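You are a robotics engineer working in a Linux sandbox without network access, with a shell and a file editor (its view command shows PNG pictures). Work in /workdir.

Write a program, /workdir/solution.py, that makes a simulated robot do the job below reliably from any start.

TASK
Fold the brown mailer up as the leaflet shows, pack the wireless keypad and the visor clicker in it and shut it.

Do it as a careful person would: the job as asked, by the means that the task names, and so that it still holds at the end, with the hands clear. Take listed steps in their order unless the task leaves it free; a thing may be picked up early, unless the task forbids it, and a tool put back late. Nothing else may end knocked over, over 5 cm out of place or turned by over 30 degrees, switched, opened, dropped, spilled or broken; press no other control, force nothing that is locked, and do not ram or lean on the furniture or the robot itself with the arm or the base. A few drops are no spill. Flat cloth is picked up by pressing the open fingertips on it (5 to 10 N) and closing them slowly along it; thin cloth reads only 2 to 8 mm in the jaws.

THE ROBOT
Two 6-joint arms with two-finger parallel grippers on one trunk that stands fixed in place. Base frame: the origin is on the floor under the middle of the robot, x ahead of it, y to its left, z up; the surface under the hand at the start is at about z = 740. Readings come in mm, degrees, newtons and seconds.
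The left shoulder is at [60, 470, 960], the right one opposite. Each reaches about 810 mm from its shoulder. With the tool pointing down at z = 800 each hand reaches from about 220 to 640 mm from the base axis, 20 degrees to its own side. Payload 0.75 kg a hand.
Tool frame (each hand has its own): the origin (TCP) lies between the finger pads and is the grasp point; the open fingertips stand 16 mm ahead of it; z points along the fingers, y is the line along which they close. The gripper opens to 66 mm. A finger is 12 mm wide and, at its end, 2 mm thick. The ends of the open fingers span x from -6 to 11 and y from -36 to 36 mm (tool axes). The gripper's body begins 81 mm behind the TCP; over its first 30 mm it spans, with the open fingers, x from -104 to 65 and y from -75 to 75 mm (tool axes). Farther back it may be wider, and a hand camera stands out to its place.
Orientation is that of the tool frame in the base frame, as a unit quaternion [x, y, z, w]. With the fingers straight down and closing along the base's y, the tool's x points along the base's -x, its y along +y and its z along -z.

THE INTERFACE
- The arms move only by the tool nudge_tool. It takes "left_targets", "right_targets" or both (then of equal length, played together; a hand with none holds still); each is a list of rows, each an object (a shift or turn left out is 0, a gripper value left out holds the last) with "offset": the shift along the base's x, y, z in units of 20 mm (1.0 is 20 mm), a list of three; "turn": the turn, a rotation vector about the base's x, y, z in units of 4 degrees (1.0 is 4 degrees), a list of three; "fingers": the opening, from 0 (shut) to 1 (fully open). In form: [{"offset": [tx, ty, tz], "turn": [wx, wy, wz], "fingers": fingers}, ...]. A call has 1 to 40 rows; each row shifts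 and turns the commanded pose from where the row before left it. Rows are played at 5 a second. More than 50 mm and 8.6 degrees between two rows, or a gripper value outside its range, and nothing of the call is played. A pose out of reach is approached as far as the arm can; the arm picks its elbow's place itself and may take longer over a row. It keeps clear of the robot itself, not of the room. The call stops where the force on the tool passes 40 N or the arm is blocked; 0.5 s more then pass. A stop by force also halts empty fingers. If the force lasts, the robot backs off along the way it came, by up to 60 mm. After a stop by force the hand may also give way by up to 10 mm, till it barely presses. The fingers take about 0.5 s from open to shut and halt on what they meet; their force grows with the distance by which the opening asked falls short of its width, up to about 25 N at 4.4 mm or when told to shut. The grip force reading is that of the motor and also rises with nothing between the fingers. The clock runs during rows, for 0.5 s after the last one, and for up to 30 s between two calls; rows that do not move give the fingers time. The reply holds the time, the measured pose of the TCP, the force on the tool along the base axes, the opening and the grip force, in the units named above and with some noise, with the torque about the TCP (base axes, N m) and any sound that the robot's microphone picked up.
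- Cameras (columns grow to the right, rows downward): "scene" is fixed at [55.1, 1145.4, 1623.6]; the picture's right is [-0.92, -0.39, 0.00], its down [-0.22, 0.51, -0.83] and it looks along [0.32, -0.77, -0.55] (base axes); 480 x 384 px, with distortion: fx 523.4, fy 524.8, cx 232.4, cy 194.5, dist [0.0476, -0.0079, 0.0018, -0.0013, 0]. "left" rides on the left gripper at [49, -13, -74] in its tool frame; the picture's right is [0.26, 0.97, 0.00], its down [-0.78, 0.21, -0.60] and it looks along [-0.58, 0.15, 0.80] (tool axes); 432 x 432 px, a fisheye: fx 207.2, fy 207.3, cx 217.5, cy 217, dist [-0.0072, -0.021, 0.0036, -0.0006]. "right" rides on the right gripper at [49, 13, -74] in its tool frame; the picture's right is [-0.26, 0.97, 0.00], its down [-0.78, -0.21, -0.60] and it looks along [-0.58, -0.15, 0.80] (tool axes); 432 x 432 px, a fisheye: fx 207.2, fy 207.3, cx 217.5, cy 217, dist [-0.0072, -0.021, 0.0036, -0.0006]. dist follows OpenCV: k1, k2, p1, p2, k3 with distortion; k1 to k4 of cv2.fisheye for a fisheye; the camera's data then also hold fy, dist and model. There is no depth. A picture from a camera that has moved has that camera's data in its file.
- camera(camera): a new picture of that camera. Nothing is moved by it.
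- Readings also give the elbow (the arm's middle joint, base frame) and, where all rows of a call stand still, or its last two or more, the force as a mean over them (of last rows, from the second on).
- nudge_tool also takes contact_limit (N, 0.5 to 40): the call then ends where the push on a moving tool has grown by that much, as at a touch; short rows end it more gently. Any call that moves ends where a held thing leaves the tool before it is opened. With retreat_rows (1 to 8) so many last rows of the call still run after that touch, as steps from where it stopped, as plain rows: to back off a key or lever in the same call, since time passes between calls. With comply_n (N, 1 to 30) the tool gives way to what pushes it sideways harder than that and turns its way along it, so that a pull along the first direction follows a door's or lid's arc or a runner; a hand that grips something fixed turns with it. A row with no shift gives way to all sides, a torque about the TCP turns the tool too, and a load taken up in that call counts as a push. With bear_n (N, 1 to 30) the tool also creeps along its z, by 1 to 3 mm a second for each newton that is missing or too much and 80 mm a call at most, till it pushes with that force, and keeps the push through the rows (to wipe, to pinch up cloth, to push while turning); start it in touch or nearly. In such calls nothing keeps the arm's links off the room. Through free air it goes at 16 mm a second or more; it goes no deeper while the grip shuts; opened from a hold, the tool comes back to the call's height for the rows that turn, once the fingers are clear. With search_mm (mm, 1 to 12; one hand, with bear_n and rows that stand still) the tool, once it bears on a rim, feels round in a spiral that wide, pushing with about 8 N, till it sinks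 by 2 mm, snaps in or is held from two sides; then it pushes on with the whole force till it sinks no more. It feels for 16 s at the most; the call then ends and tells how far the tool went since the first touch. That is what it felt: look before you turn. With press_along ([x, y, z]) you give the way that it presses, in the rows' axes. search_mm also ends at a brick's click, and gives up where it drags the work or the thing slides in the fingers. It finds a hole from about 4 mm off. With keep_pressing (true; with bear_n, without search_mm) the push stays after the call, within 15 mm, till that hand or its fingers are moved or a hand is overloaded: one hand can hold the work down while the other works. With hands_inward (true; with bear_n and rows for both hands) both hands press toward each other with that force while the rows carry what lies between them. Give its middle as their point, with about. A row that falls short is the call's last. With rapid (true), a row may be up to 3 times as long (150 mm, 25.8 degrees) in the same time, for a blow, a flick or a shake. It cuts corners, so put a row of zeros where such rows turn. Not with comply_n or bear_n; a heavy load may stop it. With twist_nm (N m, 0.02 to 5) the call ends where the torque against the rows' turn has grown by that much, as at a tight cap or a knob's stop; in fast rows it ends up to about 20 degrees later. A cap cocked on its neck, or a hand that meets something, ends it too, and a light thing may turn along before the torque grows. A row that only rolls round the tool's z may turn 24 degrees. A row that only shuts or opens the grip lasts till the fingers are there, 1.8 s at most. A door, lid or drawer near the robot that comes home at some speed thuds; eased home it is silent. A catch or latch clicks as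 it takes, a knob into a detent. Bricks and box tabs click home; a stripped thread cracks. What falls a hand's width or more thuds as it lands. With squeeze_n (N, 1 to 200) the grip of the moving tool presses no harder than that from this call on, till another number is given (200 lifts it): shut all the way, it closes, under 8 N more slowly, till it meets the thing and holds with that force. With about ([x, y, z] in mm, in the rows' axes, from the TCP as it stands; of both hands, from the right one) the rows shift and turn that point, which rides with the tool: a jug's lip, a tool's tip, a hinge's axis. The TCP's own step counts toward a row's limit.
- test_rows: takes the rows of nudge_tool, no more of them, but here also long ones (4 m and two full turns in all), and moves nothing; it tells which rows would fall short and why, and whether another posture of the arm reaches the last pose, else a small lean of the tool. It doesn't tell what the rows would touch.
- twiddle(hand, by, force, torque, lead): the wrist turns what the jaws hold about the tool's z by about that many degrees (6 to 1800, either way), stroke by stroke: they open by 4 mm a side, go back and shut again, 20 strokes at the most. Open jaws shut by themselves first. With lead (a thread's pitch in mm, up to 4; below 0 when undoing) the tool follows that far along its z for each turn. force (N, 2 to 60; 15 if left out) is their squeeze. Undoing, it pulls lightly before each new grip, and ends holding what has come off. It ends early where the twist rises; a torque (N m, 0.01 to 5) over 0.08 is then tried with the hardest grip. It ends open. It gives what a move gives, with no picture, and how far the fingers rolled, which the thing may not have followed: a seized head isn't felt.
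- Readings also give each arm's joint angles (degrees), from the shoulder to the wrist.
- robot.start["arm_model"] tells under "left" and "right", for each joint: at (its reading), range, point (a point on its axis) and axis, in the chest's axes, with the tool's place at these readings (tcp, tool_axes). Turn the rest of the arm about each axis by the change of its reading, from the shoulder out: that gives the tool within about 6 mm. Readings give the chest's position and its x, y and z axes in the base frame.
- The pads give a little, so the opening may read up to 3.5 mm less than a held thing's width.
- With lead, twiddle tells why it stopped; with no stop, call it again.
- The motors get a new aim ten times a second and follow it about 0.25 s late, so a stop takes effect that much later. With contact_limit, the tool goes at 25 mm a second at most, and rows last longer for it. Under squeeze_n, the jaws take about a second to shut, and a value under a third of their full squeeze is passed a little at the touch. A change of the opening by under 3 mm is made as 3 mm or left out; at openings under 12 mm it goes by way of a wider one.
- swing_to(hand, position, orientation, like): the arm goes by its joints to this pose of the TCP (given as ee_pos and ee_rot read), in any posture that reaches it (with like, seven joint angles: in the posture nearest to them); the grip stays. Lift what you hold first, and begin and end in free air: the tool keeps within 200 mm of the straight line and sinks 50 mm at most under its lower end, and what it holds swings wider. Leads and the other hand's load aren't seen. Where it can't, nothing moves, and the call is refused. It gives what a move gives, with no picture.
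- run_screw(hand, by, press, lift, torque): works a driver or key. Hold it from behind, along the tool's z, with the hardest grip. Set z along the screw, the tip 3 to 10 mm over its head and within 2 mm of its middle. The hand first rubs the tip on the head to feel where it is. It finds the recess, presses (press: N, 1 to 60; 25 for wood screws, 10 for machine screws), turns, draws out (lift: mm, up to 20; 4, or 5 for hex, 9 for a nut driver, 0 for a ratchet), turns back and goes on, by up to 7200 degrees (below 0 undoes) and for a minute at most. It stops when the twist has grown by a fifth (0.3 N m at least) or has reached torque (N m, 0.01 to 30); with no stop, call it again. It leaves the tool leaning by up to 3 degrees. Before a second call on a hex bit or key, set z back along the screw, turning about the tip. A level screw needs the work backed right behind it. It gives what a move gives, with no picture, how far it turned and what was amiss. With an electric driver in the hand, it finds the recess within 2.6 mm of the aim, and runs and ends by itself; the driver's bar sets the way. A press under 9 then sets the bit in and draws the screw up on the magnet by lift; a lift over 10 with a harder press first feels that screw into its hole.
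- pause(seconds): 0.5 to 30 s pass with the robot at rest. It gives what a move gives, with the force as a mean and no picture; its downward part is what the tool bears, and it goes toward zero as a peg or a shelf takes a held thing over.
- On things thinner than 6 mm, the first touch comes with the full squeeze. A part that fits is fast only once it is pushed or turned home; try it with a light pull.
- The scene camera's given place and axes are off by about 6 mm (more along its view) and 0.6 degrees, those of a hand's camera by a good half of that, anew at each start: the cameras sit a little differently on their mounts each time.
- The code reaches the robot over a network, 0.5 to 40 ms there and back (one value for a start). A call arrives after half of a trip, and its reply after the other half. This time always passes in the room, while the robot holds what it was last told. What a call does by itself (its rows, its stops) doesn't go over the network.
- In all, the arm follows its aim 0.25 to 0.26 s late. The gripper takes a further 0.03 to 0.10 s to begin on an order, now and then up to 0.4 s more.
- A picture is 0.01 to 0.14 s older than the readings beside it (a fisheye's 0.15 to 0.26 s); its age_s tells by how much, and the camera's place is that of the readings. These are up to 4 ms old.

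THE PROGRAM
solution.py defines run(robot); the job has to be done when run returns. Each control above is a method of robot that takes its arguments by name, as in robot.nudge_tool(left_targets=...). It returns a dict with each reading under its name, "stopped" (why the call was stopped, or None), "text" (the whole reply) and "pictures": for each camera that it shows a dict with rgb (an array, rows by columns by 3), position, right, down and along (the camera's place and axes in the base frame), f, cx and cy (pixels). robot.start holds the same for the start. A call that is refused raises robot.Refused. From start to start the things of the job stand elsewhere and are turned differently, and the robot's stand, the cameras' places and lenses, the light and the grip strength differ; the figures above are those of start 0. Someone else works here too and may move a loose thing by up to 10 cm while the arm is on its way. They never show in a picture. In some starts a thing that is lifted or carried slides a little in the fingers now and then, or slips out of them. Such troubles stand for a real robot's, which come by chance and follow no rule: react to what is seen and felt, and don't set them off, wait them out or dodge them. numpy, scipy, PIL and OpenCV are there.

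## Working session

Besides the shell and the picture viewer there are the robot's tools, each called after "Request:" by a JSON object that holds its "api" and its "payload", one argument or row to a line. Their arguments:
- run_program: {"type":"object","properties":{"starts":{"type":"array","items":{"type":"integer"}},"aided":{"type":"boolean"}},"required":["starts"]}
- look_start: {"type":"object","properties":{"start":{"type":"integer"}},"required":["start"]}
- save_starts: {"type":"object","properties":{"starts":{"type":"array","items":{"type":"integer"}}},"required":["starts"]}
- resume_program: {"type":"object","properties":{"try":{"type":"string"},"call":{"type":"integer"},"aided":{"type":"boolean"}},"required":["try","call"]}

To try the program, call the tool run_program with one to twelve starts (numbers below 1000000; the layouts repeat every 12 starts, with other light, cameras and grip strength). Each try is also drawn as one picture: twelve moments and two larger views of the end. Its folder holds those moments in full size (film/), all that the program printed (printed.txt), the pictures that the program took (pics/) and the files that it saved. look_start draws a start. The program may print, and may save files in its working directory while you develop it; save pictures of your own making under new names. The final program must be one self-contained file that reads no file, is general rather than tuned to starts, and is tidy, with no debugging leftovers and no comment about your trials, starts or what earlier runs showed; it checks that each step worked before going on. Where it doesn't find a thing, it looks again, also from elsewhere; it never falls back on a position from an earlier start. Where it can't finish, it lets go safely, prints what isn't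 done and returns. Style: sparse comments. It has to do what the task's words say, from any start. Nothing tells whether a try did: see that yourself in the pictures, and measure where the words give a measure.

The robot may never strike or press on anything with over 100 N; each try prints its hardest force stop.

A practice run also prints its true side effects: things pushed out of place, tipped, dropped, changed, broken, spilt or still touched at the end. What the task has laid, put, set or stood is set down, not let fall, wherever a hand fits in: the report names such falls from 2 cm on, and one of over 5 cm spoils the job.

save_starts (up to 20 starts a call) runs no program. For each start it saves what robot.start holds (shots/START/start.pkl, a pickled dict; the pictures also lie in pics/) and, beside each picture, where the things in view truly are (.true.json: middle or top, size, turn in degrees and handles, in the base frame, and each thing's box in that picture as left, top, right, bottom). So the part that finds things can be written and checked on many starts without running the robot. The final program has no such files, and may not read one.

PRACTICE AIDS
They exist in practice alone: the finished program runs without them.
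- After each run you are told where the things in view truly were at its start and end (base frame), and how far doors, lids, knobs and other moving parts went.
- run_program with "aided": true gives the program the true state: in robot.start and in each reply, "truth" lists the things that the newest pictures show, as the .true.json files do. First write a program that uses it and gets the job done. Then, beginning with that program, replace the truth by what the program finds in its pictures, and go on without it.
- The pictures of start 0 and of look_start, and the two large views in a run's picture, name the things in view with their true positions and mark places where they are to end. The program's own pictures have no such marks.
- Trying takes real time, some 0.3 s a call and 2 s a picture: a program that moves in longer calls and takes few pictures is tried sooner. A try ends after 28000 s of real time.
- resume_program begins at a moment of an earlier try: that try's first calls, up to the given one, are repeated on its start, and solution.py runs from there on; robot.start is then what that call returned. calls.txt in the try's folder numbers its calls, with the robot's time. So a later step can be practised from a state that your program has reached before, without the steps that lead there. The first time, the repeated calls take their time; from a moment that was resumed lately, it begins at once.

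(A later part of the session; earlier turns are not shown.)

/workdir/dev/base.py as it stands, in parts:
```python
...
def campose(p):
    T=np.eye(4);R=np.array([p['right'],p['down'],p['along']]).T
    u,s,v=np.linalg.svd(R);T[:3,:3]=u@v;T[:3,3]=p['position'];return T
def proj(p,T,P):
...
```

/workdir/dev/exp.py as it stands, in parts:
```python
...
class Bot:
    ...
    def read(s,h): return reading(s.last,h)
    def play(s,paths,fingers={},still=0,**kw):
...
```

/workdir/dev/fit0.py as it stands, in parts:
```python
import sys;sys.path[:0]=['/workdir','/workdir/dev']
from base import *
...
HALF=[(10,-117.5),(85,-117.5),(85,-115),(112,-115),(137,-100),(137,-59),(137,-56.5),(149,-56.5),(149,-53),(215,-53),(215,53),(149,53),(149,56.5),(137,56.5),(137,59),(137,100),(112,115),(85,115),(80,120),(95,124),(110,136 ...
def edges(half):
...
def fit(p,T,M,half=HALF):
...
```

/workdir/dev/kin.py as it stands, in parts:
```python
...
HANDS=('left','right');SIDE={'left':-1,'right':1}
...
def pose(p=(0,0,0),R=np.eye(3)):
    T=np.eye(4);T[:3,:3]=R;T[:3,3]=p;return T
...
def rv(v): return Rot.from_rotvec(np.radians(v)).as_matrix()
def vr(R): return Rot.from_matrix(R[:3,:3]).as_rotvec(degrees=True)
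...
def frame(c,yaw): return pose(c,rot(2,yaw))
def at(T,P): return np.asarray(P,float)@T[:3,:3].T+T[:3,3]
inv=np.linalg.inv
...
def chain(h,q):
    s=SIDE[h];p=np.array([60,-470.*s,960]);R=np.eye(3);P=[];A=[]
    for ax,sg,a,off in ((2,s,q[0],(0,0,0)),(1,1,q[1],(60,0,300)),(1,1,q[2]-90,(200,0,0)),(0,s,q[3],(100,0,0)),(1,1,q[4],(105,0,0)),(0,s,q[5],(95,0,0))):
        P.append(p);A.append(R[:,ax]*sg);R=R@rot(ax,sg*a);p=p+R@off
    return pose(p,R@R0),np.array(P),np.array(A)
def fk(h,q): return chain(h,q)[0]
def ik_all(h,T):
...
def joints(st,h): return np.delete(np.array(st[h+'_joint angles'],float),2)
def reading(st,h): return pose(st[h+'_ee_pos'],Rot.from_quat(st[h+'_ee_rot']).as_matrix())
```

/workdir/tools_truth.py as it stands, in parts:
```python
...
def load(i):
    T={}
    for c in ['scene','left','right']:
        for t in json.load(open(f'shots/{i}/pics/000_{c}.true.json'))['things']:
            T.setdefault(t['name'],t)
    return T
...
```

View /workdir/runs/005_start19/film.png

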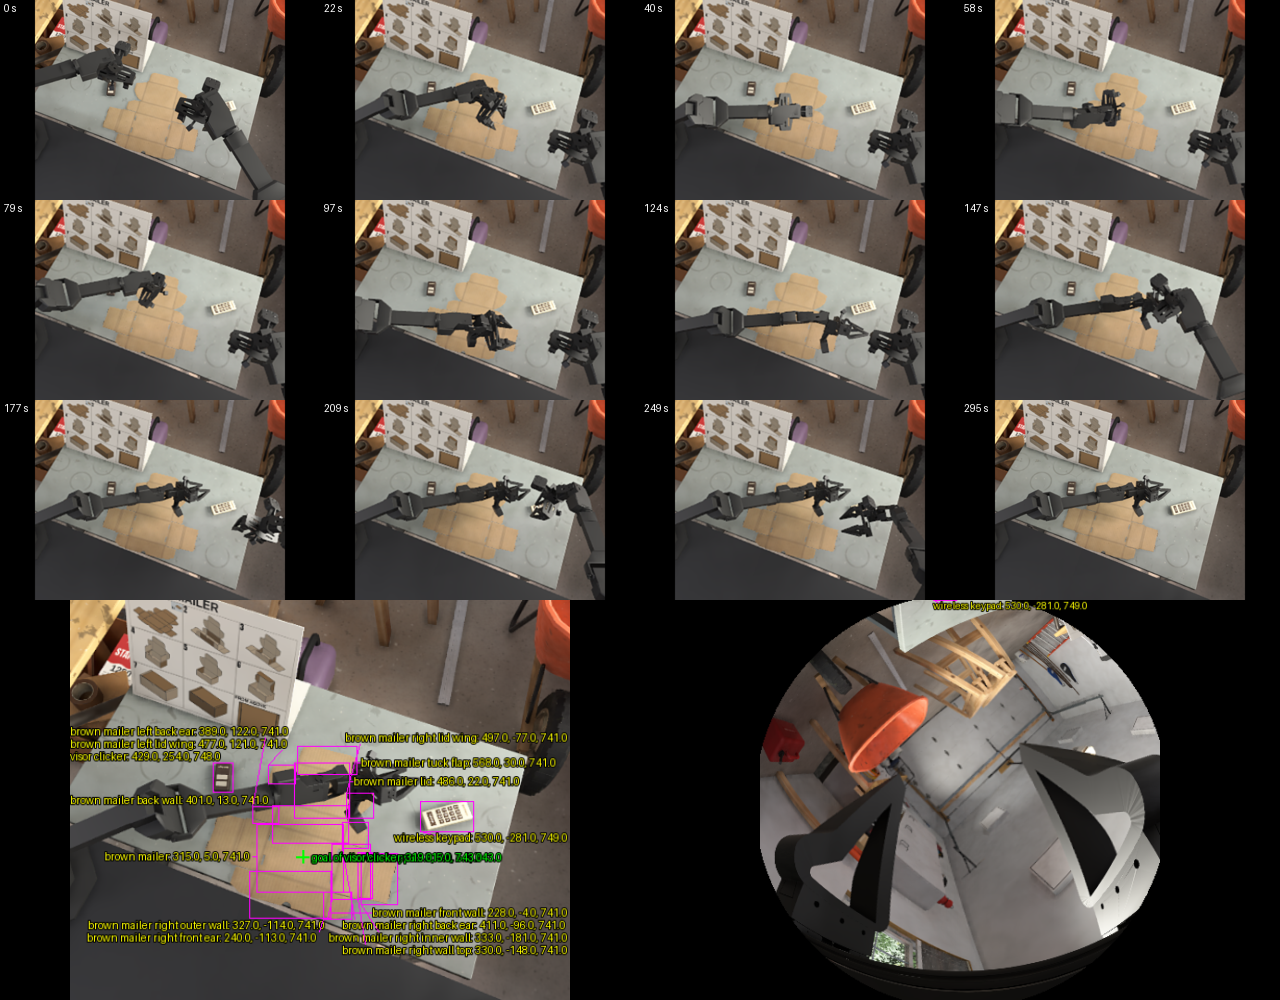

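```bash
cd /workdir; ls -la --time-style=full-iso runs/005_start55 runs/005_start19 | cut -c24-; ls -la --time-style=full-iso runs/005_start55/pics | cut -c24- | sed -n '4p;20p;40p;60p;$p'; ls -la --time-style=full-iso runs/005_start19/pics | cut -c24- | sed -n '4p;20p;60p;100p;$p'; wc runs/005_start55/printed.txt; tail -5 runs/005_start55/printed.txt | cut -c1-250; ls -la --time-style=full-iso solution.py dev; head -16 runs/005_start19/printed.txt | cut -c1-200; ps aux | head
```

```text
t     4096 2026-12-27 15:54:35.177190288 +0000 .
t     4096 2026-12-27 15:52:03.793183903 +0000 ..
t     4092 1970-01-01 00:00:00.000000000 +0000 calls.txt
t     4096 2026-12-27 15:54:35.161190288 +0000 film
t  1211251 1970-01-01 00:00:00.000000000 +0000 film.png
t 57148319 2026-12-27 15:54:28.081189989 +0000 log.pkl
t    12288 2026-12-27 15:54:27.940419001 +0000 pics
t    23302 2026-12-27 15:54:27.488737168 +0000 printed.txt
t     1239 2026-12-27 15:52:03.292757821 +0000 solution.py



t  4096 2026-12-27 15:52:04.145183918 +0000 .
t  4096 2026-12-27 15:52:03.793183903 +0000 ..
t 12288 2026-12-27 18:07:17.157526111 +0000 .link
t  4096 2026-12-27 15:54:13.154868366 +0000 pics
t 20388 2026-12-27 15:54:12.652871117 +0000 printed.txt
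t  1239 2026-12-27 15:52:03.799737644 +0000 solution.py
t    267 1970-01-01 00:00:00.000000000 +0000 000_left.json
t    274 1970-01-01 00:00:00.000000000 +0000 017_left.json
t    273 1970-01-01 00:00:00.000000000 +0000 046_left.json
t    271 1970-01-01 00:00:00.000000000 +0000 069_left.json
t 293808 1970-01-01 00:00:00.000000000 +0000 200_right.png
t    273 1970-01-01 00:00:00.000000000 +0000 000_left.json
t    274 1970-01-01 00:00:00.000000000 +0000 017_left.json
t    275 1970-01-01 00:00:00.000000000 +0000 070_left.json
t    279 1970-01-01 00:00:00.000000000 +0000 117_left.json
t 294100 1970-01-01 00:00:00.000000000 +0000 235_right.png
  141  4206 20388 runs/005_start55/printed.txt
30 right pos [ 365.6 -212.1  863.2] err [ -26.7 -269.1   28.9] [-73.5   7.7 119.5] F [-5.2, -5.4, 0.6] w 65.8 q [  60.9   21.8  113.2  126.   -61.2 -156.8]
ODD ['right hand out of reach, approached as far as the arm can: row 1 (row 1: the arm would meet the other arm; short by 7.0 mm and 6.0 degrees)', 'stops so far: 6, the hardest at 49 N']
31 right pos [ 365.7 -212.1  863.2] err [  11.4 -228.4   31.7] [  62.9   10.2 -129. ] F [-5.7, -4.4, 1.3] w 65.8 q [  60.9   21.9  113.2  126.   -61.2 -156.8]
ODD ['stops so far: 7, the hardest at 49 N', 'stopped in row 10 (left hand): the force on the tool passed its limit at 40 N (the readings are from after the stop) (hand on the other arm); the commanded pose is now the measured one']
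32 right pos [ 362.4 -180.5  887.3] err [0. 0. 0.] [ 0.  0. -0.] F [-1.4, -4.0, 1.7] w 66.1 q [  63.6   15.5  136.2   66.7  -50.9 -122.1]
-rw-r--r-- 1 agent agent 1239 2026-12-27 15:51:53.148967946 +0000 solution.py

dev:
total 36
drwxr-xr-x 3 agent agent 4096 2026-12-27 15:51:53.139111989 +0000 .
drwxr-xr-x 8 agent agent 4096 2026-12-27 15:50:48.943752903 +0000 ..
drwxr-xr-x 2 agent agent 4096 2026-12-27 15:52:03.940752505 +0000 __pycache__
-rw-r--r-- 1 agent agent 1370 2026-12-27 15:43:45.153162871 +0000 base.py
-rw-r--r-- 1 agent agent 2590 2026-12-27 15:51:53.145989014 +0000 exp.py
-rw-r--r-- 1 agent agent 2894 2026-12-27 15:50:48.949026717 +0000 fit0.py
-rw-r--r-- 1 agent agent 2293 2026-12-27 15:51:53.143126192 +0000 kin.py
-rw-r--r-- 1 agent agent  643 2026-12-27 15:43:45.159709259 +0000 r1.py
-rw-r--r-- 1 agent agent  396 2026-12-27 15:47:31.873237857 +0000 r2.py
0 left pos [386.4  86.3 841.5] err [-1.5  5.5  1.8] [0.5 2.1 0.6] F [-3.4, 5.7, 1.7] w 65.9 q [ 53.   29.2  93.1 -12.6  43.5 -69.8]
1 left pos [449.7 133.3 880.3] err [-2.4  0.2  1.7] [ 0.7  1.6 -0.2] F [-7.5, 5.5, -0.4] w 65.9 q [  36.8   37.7   68.6   10.6   75.3 -113.3]
2 left pos [313.1 115.3 899.9] err [-1.5  1.6 -6.7] [0.7 1.  0.2] F [6.6, -4.0, -2.2] w 65.9 q [ 35.3  17.9 112.1  60.1  56.   -2.6]
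3 left pos [ 361.3 -101.5  859.9] err [-0.2  2.9 -1. ] [ 1.6 -0.6  0.6] F [-9.9, 12.0, -0.4] w 65.9 q [ 52.7  63.2  30.4  33.5  74.5 123.6]
4 left pos [407.9 122.  837.2] err [ -4.    1.3 -15. ] [1.8 3.1 0.6] F [5.7, -8.4, -3.8] w 65.9 q [ 49.   39.   75.1 -10.5  71.5 -82.2]
5 left pos [423.5  46.6 822.4] err [-0.7  2.9  1.6] [0.3 1.8 0.2] F [-6.9, 10.4, -0.2] w 65.9 q [ 53.3  52.4  52.7 -11.3  77.2 -73.1]
6 left pos [408.1  31.1 855.2] err [ -3.7   4.1 -21.9] [3.7 2.6 0.1] F [-0.6, 1.7, -3.9] w 65.9 q [  50.9   49.7   50.6    2.    80.4 -135.8]
7 left pos [341.9  80.  825.8] err [1.3 0.2 4.9] [-1.5  0.7 -0.1] F [-0.7, 2.0, 1.0] w 65.9 q [ 60.8  51.1  58.3 -16.2  93.7  -2.1]
8 left pos [354.3 -78.3 879. ] err [1.4 4.5 0.1] [ 2.1 -0.3  0.3] F [-4.5, 9.1, 0.2] w 65.9 q [ 65.3  56.9  33.6 -11.1  78.8 142.3]
9 left pos [364.9  86.1 836.7] err [-0.8  3.3 -8.9] [ 2.5  2.4 -0.2] F [2.6, -5.8, -5.7] w 65.9 q [ 58.1  22.8 117.1 -88.9  16.2 -16.1]
10 left pos [415.5  11.4 837.1] err [0.7 3.9 3. ] [1.6 0.2 1.2] F [-3.4, 7.8, 1.2] w 65.9 q [  61.7   39.7   82.5  -47.3   40.7 -157.7]
11 left pos [368.9 125.3 886. ] err [ 0.5  2.3 -7.7] [ 1.8  2.5 -0.3] F [3.2, -5.1, -3.9] w 65.9 q [ 62.4  18.8 109.5 -54.1  44.7 -31. ]
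12 left pos [334.6  99.  847.5] err [-2.8  2.6  3.9] [ 0.5  1.8 -0.3] F [-4.5, 6.0, 1.1] w 65.9 q [ 57.3  23.4 101.3 -12.6  44.3 -51.7]
13 left pos [443.2 116.5 846.9] err [-2.7  1.4  3.3] [1.6 1.5 0.1] F [-8.2, 6.0, -0.6] w 65.9 q [  41.6   35.8   78.5    3.4   58.8 -148.7]
14 left pos [425.8  15.6 851.7] err [-0.4  4.1  1. ] [1.9 0.1 0. ] F [-8.3, 10.1, -1.0] w 65.9 q [ 49.7  47.9  55.3   4.8  68.6 148.2]
ODD ['left hand out of reach, approached as far as the arm can: row 16 (row 16: joint 6 at its end (1 is at the shoulder); short by 9.0 mm and 4.0 degrees)']
USER       PID %CPU %MEM    VSZ   RSS TTY      STAT START   TIME COMMAND
root         1  0.2  0.3  65220 13296 ?        S<Ll 15:29   0:20 /process_api --firecracker-init --addr 0.0.0.0:2024 --max-ws-buffer-size 32768 --block-local-connections --log-vsock-port 5002 --control-vsock-port 5001 --listen-vsock-port 2024 --tcp-readiness-only --auth-required
root         2  0.0  0.0      0     0 ?        S    15:29   0:00 [kthreadd]
root         3  0.0  0.0      0     0 ?        S    15:29   0:00 [pool_workqueue_release]
root         4  0.0  0.0      0     0 ?        I<   15:29   0:00 [kworker/R-rcu_gp]
root         5  0.0  0.0      0     0 ?        I<   15:29   0:00 [kworker/R-sync_wq]
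root         6  0.0  0.0      0     0 ?        I<   15:29   0:00 [kworker/R-kvfree_rcu_reclaim]
root         7  0.0  0.0      0     0 ?        I<   15:29   0:00 [kworker/R-slub_flushwq]
root         8  0.0  0.0      0     0 ?        I<   15:29   0:00 [kworker/R-netns]
root        10  0.0  0.0      0     0 ?        I<   15:29   0:00 [kworker/0:0H-kblockd]
```

```bash
cd /workdir
cat > dev/cal1.py <<'E'
import sys;sys.path[:0]=['/workdir','/workdir/dev']
from fit0 import *
import kin
L=pickle.load(open('runs/005_start19/log.pkl','rb'))['log']
M=frame([315,5,743],-84);out=[]
for i,l in enumerate(L):
    h=l['cam'];p=l['pic'];T0=campose(p)
    P=edges(HALF)[0]@M[:3,:3].T+M[:3,3];uv=proj(p,T0,P)
    if (np.hypot(*(uv-217).T)<200).mean()<.6 or l['tag']: continue
    try: T,n,e=fit(p,T0,M)
    except Exception: continue
    if n<180 or e>.45: continue
    E=kin.reading(l['state'],h);E2=T@np.linalg.inv(T0)@E;q=kin.joints(l['state'],h)
    qs=kin.ik_all(h,E2)
    if not qs: continue
    near=lambda T:min(kin.ik_all(h,T),key=lambda x:abs(x-q).sum())
    D=np.linalg.inv(E)@E2
    print(i,h[0],n,round(e,2),'q',q.round(),'dq',(near(E2)-q).round(1),'dp',(E2-E)[:3,3].round(1),kin.vr(D).round(1),'gx',E[2,:3].round(2))
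    out.append((h,q,E,E2,l['state'],l['cmd'][h]))
pickle.dump(out,open('dev/cal19.pkl','wb'))
E
timeout 500 python3 dev/cal1.py
```

```text
0 l 269 0.31 q [ 53.  29.  93. -13.  44. -70.] dq [ 1.2  0.6 -1.2 -2.   0.2  2.7] dp [-0.8 -9.   1.5] [-0.9  0.9 -0.1] gx [ 0.09  0.28 -0.96]
1 l 229 0.31 q [  37.   38.   69.   11.   75. -113.] dq [ 1.3  0.2 -0.6 -1.8 -0.2  2.7] dp [-1.3 -5.8 -0.8] [ 0.5  1.8 -1. ] gx [-0.18  0.04 -0.98]
2 l 299 0.27 q [ 35.  18. 112.  60.  56.  -3.] dq [ 0.6  0.3 -0.1 -2.2 -1.2  2.1] dp [-0.3  1.1 -7.9] [-2.1 -0.6 -0.6] gx [ 0.29 -0.68 -0.68]
3 l 224 0.31 q [ 53.  63.  30.  34.  74. 124.] dq [ 0.6 -2.5  5.3 -1.6 -2.8  0.7] dp [-2.9  3.7 -5.8] [ 1.2 -1.4 -1.1] gx [ 0.55  0.17 -0.82]
4 l 245 0.31 q [ 49.  39.  75. -10.  72. -82.] dq [ 1.2  0.6 -0.9 -1.8 -0.2  2.6] dp [ 0.6 -7.1 -0.8] [-0.9  1.7 -0.8] gx [ 0.18 -0.08 -0.98]
5 l 258 0.35 q [ 53.  52.  53. -11.  77. -73.] dq [ 1.   1.2 -2.2 -1.9  0.7  2.3] dp [ 1.  -7.5 -0.1] [-1.1  1.6 -1.1] gx [ 0.19  0.01 -0.98]
6 l 183 0.28 q [  51.   50.   51.    2.   80. -136.] dq [ 1.   0.1 -0.  -1.6 -0.2  2.5] dp [-3.1 -3.6 -1.6] [ 1.   1.2 -1.2] gx [-0.03  0.02 -1.  ]
7 l 230 0.34 q [ 61.  51.  58. -16.  94.  -2.] dq [ 0.3  1.4 -2.6 -2.   0.6  1.5] dp [ 7.5 -5.6  0.2] [-2.2 -0.5 -1.7] gx [ 0.4   0.25 -0.88]
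8 l 267 0.3 q [ 65.  57.  34. -11.  79. 142.] dq [ 0.4 -1.9  3.7 -1.9 -2.   2.5] dp [-0.4  3.2  0.4] [ 1.6 -0.8 -1.3] gx [ 0.03 -0.26 -0.96]
9 l 246 0.32 q [ 58.  23. 117. -89.  16. -16.] dq [ 1.5  0.2 -0.5 -0.1  0.   0.9] dp [ -8.7 -10.8   0.2] [-0.9 -0.8  0.4] gx [ 0.37  0.56 -0.74]
10 l 238 0.38 q [  62.   40.   82.  -47.   41. -158.] dq [ 0.9 -0.2  1.3 -2.7 -0.5  3.4] dp [-5.6 -2.4 -1.1] [ 0.9  0.9 -0.1] gx [ 0.32 -0.54 -0.78]
11 l 304 0.27 q [ 62.  19. 110. -54.  45. -31.] dq [ 1.1  0.6 -1.  -1.4 -0.   1.8] dp [ -1.7 -11.9   2.2] [-1.7 -0.1 -0.1] gx [ 0.42  0.49 -0.77]
12 l 273 0.26 q [ 57.  23. 101. -13.  44. -52.] dq [ 1.   0.7 -1.3 -1.9  0.1  2.4] dp [ 0.7 -8.8  1.4] [-1.3  0.5 -0.1] gx [ 0.03  0.25 -0.97]
13 l 269 0.3 q [  42.   36.   78.    3.   59. -149.] dq [ 1.3 -0.2  0.4 -2.  -0.3  2.9] dp [-4.6 -4.  -0.8] [ 1.3  0.9 -0.5] gx [ 0.07  0.11 -0.99]
14 l 252 0.33 q [ 50.  48.  55.   5.  69. 148.] dq [ 0.8 -1.5  2.9 -2.2 -1.7  2.4] dp [-3.6  2.9 -1.4] [ 1.9 -0.8 -0.9] gx [ 0.16 -0.   -0.99]
20 l 203 0.31 q [ 59.  62.  17.  32.  77. 149.] dq [ 1.  -4.8 10.  -1.8 -5.  -0.2] dp [-4.3  1.  -6.2] [ 1.7 -0.9 -1.2] gx [ 0.6   0.25 -0.76]
21 l 200 0.27 q [ 59.  62.  16.  32.  77. 149.] dq [ 0.9 -4.9 10.1 -1.5 -4.8 -0.4] dp [-4.2  1.4 -5.8] [ 1.7 -0.9 -1.2] gx [ 0.6   0.25 -0.76]
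52 r 185 0.35 q [ 43.  20.  82. -16.  69. -50.] dq [-1.6  1.1 -2.8  4.1  3.6  0.4] dp [-0.1 -2.5 -0.1] [-4.2 -1.   3.7] gx [ 0.11 -0.29 -0.95]
53 r 187 0.29 q [ 26.  18.  85.  21.  77. -49.] dq [-1.7  1.1 -2.8  4.1  3.7  1.4] dp [ 3.   2.4 11.4] [-3.9 -2.2  3.1] gx [-0.25  0.25 -0.94]
59 r 252 0.29 q [ 11.  13. 103.  34.  70. -62.] dq [-1.2  1.4 -2.8  3.6  3.4  1.8] dp [ 7.4  5.3 11.9] [-3.4 -2.7  3. ] gx [-0.37  0.38 -0.85]
62 r 294 0.3 q [ 35.   5. 112.  11.  45. -18.] dq [-2.   0.9 -2.1  4.2  3.1  0.2] dp [4.2 0.4 4.1] [-3.   0.7  4.6] gx [-0.34  0.07 -0.94]
64 r 230 0.26 q [ 10.   1. 117.  25.  61.  -6.] dq [-1.5  1.4 -3.   3.3  3.7  1.8] dp [ 8.2  3.9 10.7] [-3.4  1.3  4. ] gx [-0.02  0.37 -0.93]
66 r 238 0.3 q [ 17.  16.  97.  26.  60. -46.] dq [-1.3  1.4 -3.1  3.5  3.7  1.6] dp [6.2 4.3 9.3] [-3.7 -1.3  3.7] gx [-0.35  0.23 -0.91]
67 r 209 0.26 q [  5.  35.  72.  33.  82. -70.] dq [-0.9  2.4 -5.4  3.7  5.   2.8] dp [ 8.3  4.3 14.3] [-3.3 -2.9  2.2] gx [-0.42  0.35 -0.84]
68 r 289 0.31 q [  1.   6. 119.  51.  52. -97.] dq [-1.   1.3 -2.8  3.2  3.5  2.2] dp [10.8  4.9 12.8] [-1.6 -3.6  3.9] gx [-0.64  0.06 -0.76]
71 r 218 0.3 q [ 12.  18. 103.  37.  58. -52.] dq [-1.3  1.6 -3.4  3.3  3.9  2.1] dp [ 9.7  4.5 11.2] [-3.6 -1.6  3.7] gx [-0.37  0.36 -0.85]
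72 r 283 0.25 q [ -6.  31.  82.  33. 105. -39.] dq [-0.7  2.  -4.5  4.2  4.   2.9] dp [11.6  3.2 15.2] [-4.2 -1.2  0.7] gx [ 0.12  0.75 -0.64]
74 r 215 0.28 q [  2.   6. 114.  33.  53. -46.] dq [-0.9  1.5 -3.2  3.3  3.6  2.1] dp [10.1  5.4 10.4] [-3.5 -1.   4. ] gx [-0.35  0.3  -0.89]
78 r 330 0.25 q [ -8.   6. 112.  41.  74. -92.] dq [-0.6  1.4 -3.1  3.7  3.4  2.4] dp [10.6  6.1 15.2] [-1.8 -4.   2.7] gx [-0.6   0.24 -0.77]
79 r 226 0.3 q [  25.   14.  103.   28.   45. -120.] dq [-1.3  0.9 -2.3  3.5  3.9  1.2] dp [3.2 2.4 7. ] [-0.4 -3.3  4.4] gx [-0.24 -0.41 -0.88]
81 r 234 0.27 q [  10.   49.   76.   45.  109. -107.] dq [-1.   1.7 -4.7  4.2  4.7  3.5] dp [13.7  0.6 17.9] [-1.  -4.3  0.1] gx [-0.77  0.53 -0.36]
82 r 269 0.22 q [  12.   59.   55.   40.  124. -115.] dq [-1.   2.9 -7.2  5.5  5.9  4.7] dp [12.2 -1.8 17.5] [-0.8 -4.  -0.6] gx [-0.84  0.42 -0.35]
83 r 270 0.23 q [  12.   59.   55.   40.  124. -115.] dq [-1.   3.  -7.   5.5  5.6  4.5] dp [11.8 -1.2 16.4] [-0.6 -4.  -0.7] gx [-0.84  0.42 -0.35]
84 r 280 0.3 q [  16.   35.  103.   61.   82. -116.] dq [-1.4  1.1 -3.4  3.1  4.1  3.2] dp [17.   2.1 17.8] [-0.3 -4.8  2. ] gx [-0.83  0.36 -0.42]
86 r 196 0.3 q [  20.   61.   49.   47.  115. -126.] dq [-1.4  2.5 -5.7  5.   5.   3.9] dp [ 8.9 -4.1 16.1] [ 0.6 -4.4  0.1] gx [-0.89  0.06 -0.45]
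91 r 237 0.23 q [  -2.   54.   74.   25.  124. -130.] dq [-0.7  1.9 -5.   5.   5.4  2.9] dp [14.6  2.4 15.9] [ 0.7 -4.5 -1.1] gx [-0.84  0.48 -0.25]
```

```bash
cd /workdir; cat > dev/cal2.py <<'E'
import sys;sys.path[:0]=['/workdir','/workdir/dev']
import pickle
from kin import *
from scipy.optimize import least_squares
np.set_printoptions(precision=2,suppress=True,linewidth=200)
D=pickle.load(open(sys.argv[1],'rb'))
def dl(x): return pose(x[:3],rv(x[3:6]))
def grav(h,q):
    T,P,A=chain(h,q)
    ms=[(.8,(P[1]+P[2])/2,1),(.35,(P[2]+P[3])/2,2),(.4,P[4],3),(.12,P[5],4),(.8,at(T,[-15,0,-110]),5)]
    return np.array([sum(np.cross((c-P[j])/1000,[0,0,-9.81*m])@A[j] for m,c,k in ms if k>=j) for j in range(6)])
for h in HANDS:
    d=[x for x in D if x[0]==h]
    Q=[min(ik_all(h,x[2]),key=lambda q:abs(q-x[1]).sum()) for x in d];G=[grav(h,q) for q in Q]
    for name,use in (('off',[1,0,0,0,0,0]),('off+cam',[1,1,0,0,0,0]),('off+cam+base',[1,1,1,0,0,0]),('+grav',[1,1,1,1,0,0]),('+play',[1,1,1,1,1,0]),('+gain',[1,1,1,1,1,1])):
        def res(x,raw=False):
            y=x.reshape(6,6)*np.array(use)[:,None];r=[]
            for e,q,g in zip(d,Q,G):
                T=dl(y[2]*[1,1,1,0,0,0])@fk(h,q+y[0]+y[3]*g+y[4]*np.tanh(g/.03)+y[5]*(q-Q[0])/100)@dl(y[1])
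                r.append(np.r_[(T-e[3])[:3,3],3*vr(T@inv(e[3]))])
            return np.array(r) if raw else np.r_[np.ravel(r),x*.1]
        s=least_squares(res,np.zeros(36));r=res(s.x,True)
        print(h,len(d),name,'rms',np.sqrt((r**2).mean(0))/[1,1,1,3,3,3]);print(s.x.reshape(6,6)[np.array(use)>0])
E
timeout 500 python3 dev/cal2.py dev/cal19.pkl
```

```text
left 17 off rms [2.65 4.09 1.22 0.17 0.26 0.18]
[[ 0.94  0.38 -0.37 -2.09 -0.33  2.44]]
left 17 off+cam rms [0.52 0.48 0.35 0.13 0.16 0.09]
[[ 0.7   0.06 -0.05 -2.04 -0.47  1.1 ]
 [-4.86  2.84  0.36  0.04 -0.19 -1.1 ]]
left 17 off+cam+base rms [0.4  0.41 0.33 0.09 0.12 0.07]
[[ 0.41  0.05  0.05 -2.03 -0.49  0.97]
 [-4.87  3.23  0.49 -0.06 -0.18 -0.97]
 [-1.95 -1.98  0.62  0.    0.    0.  ]]
left 17 +grav rms [0.37 0.4  0.32 0.1  0.12 0.06]
[[ 0.39 -0.15  0.46 -2.03 -0.47  0.97]
 [-4.91  3.26  0.63 -0.06 -0.18 -0.97]
 [-2.11 -2.11  0.56 -0.   -0.    0.  ]
 [ 0.    0.02 -0.11 -0.    0.26  0.78]]
left 17 +play rms [0.37 0.4  0.32 0.1  0.12 0.06]
[[ 0.39 -0.07  0.22 -2.03 -0.47  0.97]
 [-4.91  3.26  0.62 -0.06 -0.18 -0.97]
 [-2.1  -2.11  0.56 -0.   -0.   -0.  ]
 [-0.    0.02 -0.1  -0.02  0.24  0.15]
 [-0.   -0.07  0.22  0.    0.    0.04]]
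left 17 +gain rms [0.38 0.38 0.32 0.09 0.12 0.05]
[[ 0.39 -0.13  0.27 -2.04 -0.5   0.97]
 [-4.81  3.25  0.42 -0.06 -0.18 -0.97]
 [-2.26 -2.    0.69 -0.    0.    0.  ]
 [-0.    0.04 -0.14 -0.02  0.34 -0.03]
 [ 0.   -0.13  0.27  0.02 -0.01  0.05]
 [-0.22 -0.27 -0.07  0.06  0.03  0.01]]
right 19 off rms [2.94 2.62 2.37 0.37 0.4  0.33]
[[-1.25  1.26 -2.99  3.81  3.7   1.79]]
right 19 off+cam rms [2.12 2.28 1.97 0.27 0.22 0.21]
[[-1.25  1.04 -2.02  3.65  3.25  0.71]
 [-4.4  -2.07 -2.81 -0.14 -0.11  0.71]]
right 19 off+cam+base rms [0.51 0.59 0.79 0.19 0.1  0.19]
[[-0.61 -0.07 -0.29  3.65  2.52  0.77]
 [-1.91  0.23 -1.25 -0.08 -0.29  0.77]
 [10.97 -2.21  1.2   0.    0.    0.  ]]
right 19 +grav rms [0.49 0.5  0.8  0.18 0.1  0.18]
[[-0.6  -0.65 -0.03  3.78  2.52  0.78]
 [-2.01  0.13 -1.08 -0.05 -0.22  0.79]
 [11.68 -2.32  0.52 -0.   -0.    0.  ]
 [ 0.    0.05 -0.02  0.22 -0.07 -1.1 ]]
right 19 +play rms [0.48 0.5  0.8  0.17 0.11 0.19]
[[-0.59 -0.31 -0.03  3.78  2.52  0.78]
 [-2.07  0.09 -1.09 -0.04 -0.24  0.78]
 [11.68 -2.42  0.63 -0.   -0.    0.  ]
 [-0.    0.05 -0.01  0.54 -0.02 -2.38]
 [-0.   -0.31 -0.03 -0.13 -0.02  0.08]]
right 19 +gain rms [0.4  0.42 0.7  0.14 0.12 0.17]
[[-0.68  0.44 -0.71  3.86  2.39  0.78]
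 [-2.64  0.15 -0.48 -0.04 -0.37  0.78]
 [11.29 -2.74  2.78 -0.   -0.    0.  ]
 [ 0.   -0.14  0.32  0.57  0.13 -1.53]
 [ 0.    0.44 -0.71 -0.2  -0.01  0.02]
 [-0.27  1.74  0.58 -0.48  0.49  0.25]]
```

```bash
cd /workdir
cat > dev/fr1.py <<'E'
import sys;sys.path[:0]=['/workdir','/workdir/dev']
import pickle
from kin import *
np.set_printoptions(precision=2,suppress=True,linewidth=200)
L=pickle.load(open('runs/005_start19/log.pkl','rb'))['log'];pq=None
for l in L[:15]:
    h='left';st=l['state'];q=joints(st,h);near=lambda T:min(ik_all(h,T),key=lambda x:abs(x-q).sum())
    qc=near(l['cmd'][h]);T,P,A=chain(h,q)
    tau=np.array([np.cross(A[j],(T[:3,3]-P[j])/1000)@st[h+'_mean force']+A[j]@st[h+'_moment'] for j in range(6)])
    if pq is not None: print(np.sign(qc-pq),'lag',qc-q,'tau',tau,'q',q.round())
    pq=qc
E
python3 dev/fr1.py
```

```text
[-1.  1. -1.  1.  1. -1.] lag [ 0.05 -0.91  1.79 -0.21 -2.65 -0.27] tau [ 0.31  0.81  2.55 -0.14  1.63  0.01] q [  37.   38.   69.   11.   75. -113.]
[-1. -1.  1.  1. -1.  1.] lag [-0.01 -0.97 -0.13  0.05 -0.06 -0.17] tau [-0.96  0.82 -1.66  0.3  -1.31 -0.05] q [ 35.  18. 112.  60.  56.  -3.]
[ 1.  1. -1. -1.  1.  1.] lag [-0.25  0.43 -0.54  1.73 -0.14 -1.22] tau [1.81 1.27 2.6  0.04 2.88 0.01] q [ 53.  63.  30.  34.  74. 124.]
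[-1. -1.  1. -1. -1. -1.] lag [ 0.26 -2.97  2.23 -1.47 -2.65  0.85] tau [ 0.47 -0.06 -2.68  0.03 -2.21  0.05] q [ 49.  39.  75. -10.  72. -82.]
[ 1.  1. -1. -1.  1.  1.] lag [ 0.56 -0.49  1.2  -1.45 -1.84  1.17] tau [-0.65  1.41  3.16  0.11  2.28  0.01] q [ 53.  52.  53. -11.  77. -73.]
[-1. -1.  1.  1.  1. -1.] lag [-0.16 -4.03  3.37  0.34 -3.85 -0.43] tau [ 0.15  1.47  0.23  0.02 -0.66  0.01] q [  51.   50.   51.    2.   80. -136.]
[ 1.  1.  1. -1.  1.  1.] lag [ 0.49  1.09 -0.73 -0.9   0.77  0.82] tau [-0.21 -0.88 -0.18 -0.11  0.2  -0.07] q [ 61.  51.  58. -16.  94.  -2.]
[ 1.  1. -1.  1. -1.  1.] lag [-0.15 -1.29  2.45  1.15 -2.96  0.15] tau [-0.62  1.27  2.52 -0.08  2.47 -0.01] q [ 65.  57.  34. -11.  79. 142.]
[-1. -1.  1. -1. -1. -1.] lag [  0.51  -0.89   1.23 -11.41   1.32  12.18] tau [ 0.58  1.47 -0.97 -0.1  -0.34  0.01] q [ 58.  23. 117. -89.  16. -16.]
[ 1.  1. -1.  1.  1. -1.] lag [-0.07 -0.12  1.16 -1.36 -2.71  1.53] tau [-0.82  0.08  2.09  0.24  1.2  -0.05] q [  62.   40.   82.  -47.   41. -158.]
[ 1. -1.  1. -1.  1.  1.] lag [ 0.77 -1.05  1.2  -3.68 -0.22  4.78] tau [ 0.48  0.73 -1.58 -0.27 -1.29  0.01] q [ 62.  19. 110. -54.  45. -31.]
[-1.  1. -1.  1. -1. -1.] lag [ 0.42  0.4   0.54 -2.47 -1.94  2.67] tau [-0.    0.27  2.26  0.1   1.47 -0.02] q [ 57.  23. 101. -13.  44. -52.]
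[-1.  1. -1.  1.  1. -1.] lag [-0.23 -0.52  1.77  0.52 -3.28 -0.71] tau [ 0.16  0.64  2.58 -0.06  1.55 -0.01] q [  42.   36.   78.    3.   59. -149.]
[ 1.  1. -1.  1.  1.  1.] lag [-0.26 -0.52  1.24  1.42 -2.2  -0.85] tau [ 0.19  1.35  3.21 -0.12  2.26 -0.02] q [ 50.  48.  55.   5.  69. 148.]
```

```bash
cd /workdir; cat >> dev/exp.py <<'E'
import threading,os,time,sys
def watchdog(bot,limit=150):
    def f():
        last=None;t=time.time()
        while True:
            time.sleep(5)
            k=(id(bot.last),len(bot.log))
            if k!=last: last=k;t=time.time()
            if time.time()-t>limit: print('WATCHDOG',flush=True);os._exit(3)
    threading.Thread(target=f,daemon=True).start()
E
cat > solution.py <<'E'
import sys;sys.path.insert(0,'/workdir/dev')
from exp import *
np.set_printoptions(precision=2)
def run(robot):
    b=Bot(robot);watchdog(b);D=[]
    def sw(h,q):
        T=fk(h,q);b.last=robot.swing_to(hand=h,position=list(T[:3,3]),orientation=list(Rot.from_matrix(T[:3,:3]).as_quat()),like=list(np.insert(q,2,0)));b.cmd[h]=T
    def rec(h,q,tag):
        T=b.read(h);qm=min(ik_all(h,T),key=lambda x:abs(x-q).sum())
        D.append((h,tag,q,qm,b.last));print(tag,'lag',q-qm,'dp',(T-b.cmd[h])[:3,3],'F',b.last[h+'_ft_force'],b.last[h+'_moment'])
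    for h in HANDS:
        for q0 in ([45,35,80,0,60,0],[50,40,80,40,30,-60]):
            q0=np.array(q0,float);sw(h,q0);rec(h,q0,'swing');print(b.last['text'][-200:])
            b.play({h:[b.cmd[h]]},still=5);rec(h,q0,'still')
            for j in range(6):
                for d in (3,0,-3,0):
                    q=q0.copy();q[j]+=d;b.play({h:[fk(h,q)]},still=2);rec(h,q,f'j{j} {d:2d}')
        sw(h,np.array([10,10,80,0,90,10.]))
    pickle.dump(D,open('D.pkl','wb'))
E
```

```text
(no output)
```

Request:
{"api": "run_program", "payload": {
  "starts": [55]
}}

```text
start 55: the program ran to its end; ended at 124 s after 106 calls; force stops 0; side effects: none; picture: runs/006_start55/film.png
truly, at the start (base frame, mm): brown mailer middle [315.0, 5.0, 741.0], turned -84.0 degrees; wireless keypad middle [530.0, -281.0, 749.0], turned -144.0 degrees; brown mailer inside top [319.0, 5.0, 743.0], turned -84.0 degrees; visor clicker middle [429.0, 254.0, 748.0], turned 108.0 degrees; brown mailer right back ear middle [411.0, -96.0, 741.0], turned to 0.0 degrees (shut 90.0, open 0.0); brown mailer right wall top middle [330.0, -148.0, 741.0], turned to 0.0 degrees (shut 90.0, open 0.0); brown mailer right inner wall middle [333.0, -181.0, 741.0], turned to 0.0 degrees (shut 90.0, open 0.0); brown mailer right outer wall middle [327.0, -114.0, 741.0], turned to -0.0 degrees (shut 90.0, open 0.0); brown mailer right lid wing middle [497.0, -77.0, 741.0], turned to 0.0 degrees (shut 90.0, open 0.0); brown mailer right front ear middle [240.0, -113.0, 741.0], turned to -0.0 degrees (shut 90.0, open 0.0); brown mailer back wall middle [401.0, 13.0, 741.0], turned to -0.0 degrees (shut 90.0, open 0.0); brown mailer lid middle [486.0, 22.0, 741.0], turned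 to -0.0 degrees (shut 90.0, open 0.0); brown mailer front wall middle [228.0, -4.0, 741.0], turned to 0.0 degrees (shut 90.0, open 0.0); brown mailer left outer wall middle [303.0, 123.0, 741.0], turned to -0.0 degrees (shut 90.0, open 0.0); brown mailer left front ear middle [219.0, 105.0, 741.0], turned to -0.0 degrees (shut 90.0, open 0.0); brown mailer left wall top middle [300.0, 157.0, 741.0], turned to 0.0 degrees (shut 90.0, open 0.0)
truly, at the end (base frame, mm): brown mailer middle [315.0, 5.0, 741.0], turned -84.0 degrees; wireless keypad middle [530.0, -281.0, 749.0], turned -144.0 degrees; brown mailer inside top [319.0, 5.0, 743.0], turned -84.0 degrees; visor clicker middle [429.0, 254.0, 748.0], turned 108.0 degrees; mailer leaflet middle [659.0, 360.0, 873.0], turned -89.0 degrees; brown mailer right inner wall middle [333.0, -181.0, 741.0], turned to 0.0 degrees (shut 90.0, open 0.0); brown mailer left inner wall middle [296.0, 190.0, 741.0], turned to 0.0 degrees (shut 90.0, open 0.0); brown mailer right wall top middle [330.0, -148.0, 741.0], turned to 0.0 degrees (shut 90.0, open 0.0); brown mailer left lid wing middle [477.0, 121.0, 741.0], turned to 0.0 degrees (shut 90.0, open 0.0); brown mailer left back ear middle [389.0, 122.0, 741.0], turned to 0.0 degrees (shut 90.0, open 0.0); brown mailer left wall top middle [300.0, 157.0, 741.0], turned to 0.0 degrees (shut 90.0, open 0.0); brown mailer right back ear middle [411.0, -96.0, 741.0], turned to 0.0 degrees (shut 90.0, open 0.0); brown mailer right outer wall middle [327.0, -114.0, 741.0], turned to -0.0 degrees (shut 90.0, open 0.0); brown mailer right lid wing middle [497.0, -77.0, 741.0], turned to 0.0 degrees (shut 90.0, open 0.0); brown mailer left outer wall middle [303.0, 123.0,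 741.0], turned to -0.0 degrees (shut 90.0, open 0.0)
truly, parts that move: brown mailer right back ear turns from 90 (shut) to 0 (open) degrees: 0 at the start, 0 to 0 on the way, 0 at the end; brown mailer right wall top turns from 90 (shut) to 0 (open) degrees: 0 at the start, 0 to 0 on the way, 0 at the end; brown mailer right inner wall turns from 90 (shut) to 0 (open) degrees: 0 at the start, 0 to 0 on the way, 0 at the end; brown mailer right outer wall turns from 90 (shut) to 0 (open) degrees: -0 at the start, -0 to -0 on the way, -0 at the end; brown mailer right lid wing turns from 90 (shut) to 0 (open) degrees: 0 at the start, 0 to 0 on the way, 0 at the end; brown mailer right front ear turns from 90 (shut) to 0 (open) degrees: -0 at the start, -0 to -0 on the way, -0 at the end; brown mailer back wall turns from 90 (shut) to 0 (open) degrees: -0 at the start, -0 to -0 on the way, -0 at the end; brown mailer lid turns from 90 (shut) to 0 (open) degrees: -0 at the start, -0 to -0 on the way, -0 at the end
56 -1.94 -7.4 ] F [0.6, 1.7, 0.1] [0.05, -0.16, -0.1]
j0 -3 lag [-0.14 -0.48 -0.63 -0.17 -0.1   0.51] dp [-4.62 -2.09 -9.1 ] F [2.0, 1.7, 0.5] [-0.08, 0.15, 0.14]
j0  0 lag [ 0.2  -0.51 -0.68 -0.29 -0.01  0.58] dp [-1.46 -4.44 -9.5 ] F [-0.5, -1.3, 1.7] [-0.04, 0.05, 0.04]
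j1  3 lag [ 0.19 -0.4  -0.6   0.43 -0.1  -0.31] dp [-1.26 -5.12 -8.31] F [-5.8, -6.1, 2.1] [0.09, -0.1, -0.12]
j1  0 lag [-0.01 -3.    0.03  1.29 -0.15 -1.22] dp [ -3.96  -6.74 -32.9 ] F [-0.5, -1.4, -4.2] [0.1, -0.13, -0.11]
j1 -3 lag [-0.07 -2.65  0.07  0.56 -0.2  -0.57] dp [ -3.48  -3.48 -28.7 ] F [5.4, 6.6, -2.6] [-0.06, 0.1, 0.07]
j1  0 lag [-0.01 -0.21 -0.31 -0.06 -0.09  0.28] dp [-1.76 -1.54 -4.3 ] F [0.9, 1.7, 3.1] [-0.12, 0.09, 0.11]
j2  3 lag [-0.05 -0.27 -0.1  -0.   -0.01  0.03] dp [-1.24 -0.6  -3.37] F [0.8, 1.7, 1.7] [0.04, -0.13, -0.07]
j2  0 lag [-0.06 -0.32 -1.05  0.17  0.01 -0.09] dp [ -4.46  -4.64 -10.3 ] F [-4.6, -5.8, 1.2] [0.03, -0.16, -0.09]
j2 -3 lag [-0.01 -0.32 -1.05  0.12  0.04  0.08] dp [ -3.62  -4.49 -10.56] F [-5.0, -6.8, 1.1] [0.02, 0.03, 0.01]
j2  0 lag [-0.03 -0.51  0.13  0.24 -0.05  0.02] dp [-0.46 -0.44 -4.9 ] F [1.3, 0.9, 2.2] [-0.01, -0.06, 0.04]
j3  3 lag [-0.05 -0.56 -0.07  0.13  0.03  0.2 ] dp [-1.17 -0.99 -6.51] F [2.0, 0.9, 1.8] [-0.07, 0.0, 0.05]
j3  0 lag [-0.02 -0.57 -0.39  0.04  0.03  0.06] dp [-2.16 -2.34 -8.5 ] F [-1.8, -1.4, 1.4] [0.03, 0.01, -0.03]
j3 -3 lag [ 0.   -0.6  -0.29  0.01 -0.15  0.17] dp [-2.25 -2.36 -8.48] F [0.3, -2.0, 1.9] [-0.03, 0.1, 0.0]
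j3  0 lag [-0.03 -0.6  -0.28  0.54 -0.13 -0.13] dp [-2.06 -2.74 -8.9 ] F [-2.2, -2.4, 1.7] [-0.04, -0.04, 0.09]
j4  3 lag [ 0.02 -0.61 -0.35  0.1   0.31  0.12] dp [-0.82 -2.38 -8.41] F [-1.4, -2.1, 0.7] [0.07, -0.15, -0.1]
j4  0 lag [-0.03 -0.66 -0.33  0.31 -0.39 -0.18] dp [-3.26 -2.94 -9.8 ] F [-2.1, -3.3, 2.7] [-0.11, 0.16, 0.11]
j4 -3 lag [-0.01 -0.7  -0.24  0.39 -0.21 -0.25] dp [-2.23 -2.55 -9.71] F [-0.7, -1.6, 1.5] [-0.05, 0.18, 0.15]
j4  0 lag [ 0.03 -0.69 -0.34  0.04  0.21  0.18] dp [-1.16 -2.54 -9.4 ] F [-2.4, -1.7, 0.8] [0.1, -0.13, -0.12]
j5  3 lag [-0.01 -0.67 -0.4   0.21  0.3   0.36] dp [-1.26 -2.64 -9.6 ] F [-0.6, 0.0, 0.6] [-0.06, -0.05, 0.06]
j5  0 lag [-0.02 -0.71 -0.34  0.39  0.17 -0.67] dp [-1.46 -2.74 -9.9 ] F [-1.1, -0.5, -0.3] [0.13, -0.12, -0.17]
j5 -3 lag [-0.01 -0.71 -0.36 -0.01  0.   -0.2 ] dp [-2.26 -2.54 -9.9 ] F [-1.8, -1.7, 1.9] [-0.06, -0.06, 0.03]
j5  0 lag [-0.03 -0.74 -0.24  0.31 -0.2   0.04] dp [-2.46 -2.54 -9.9 ] F [-5.6, -5.1, 0.0] [0.12, -0.15, -0.11]
```

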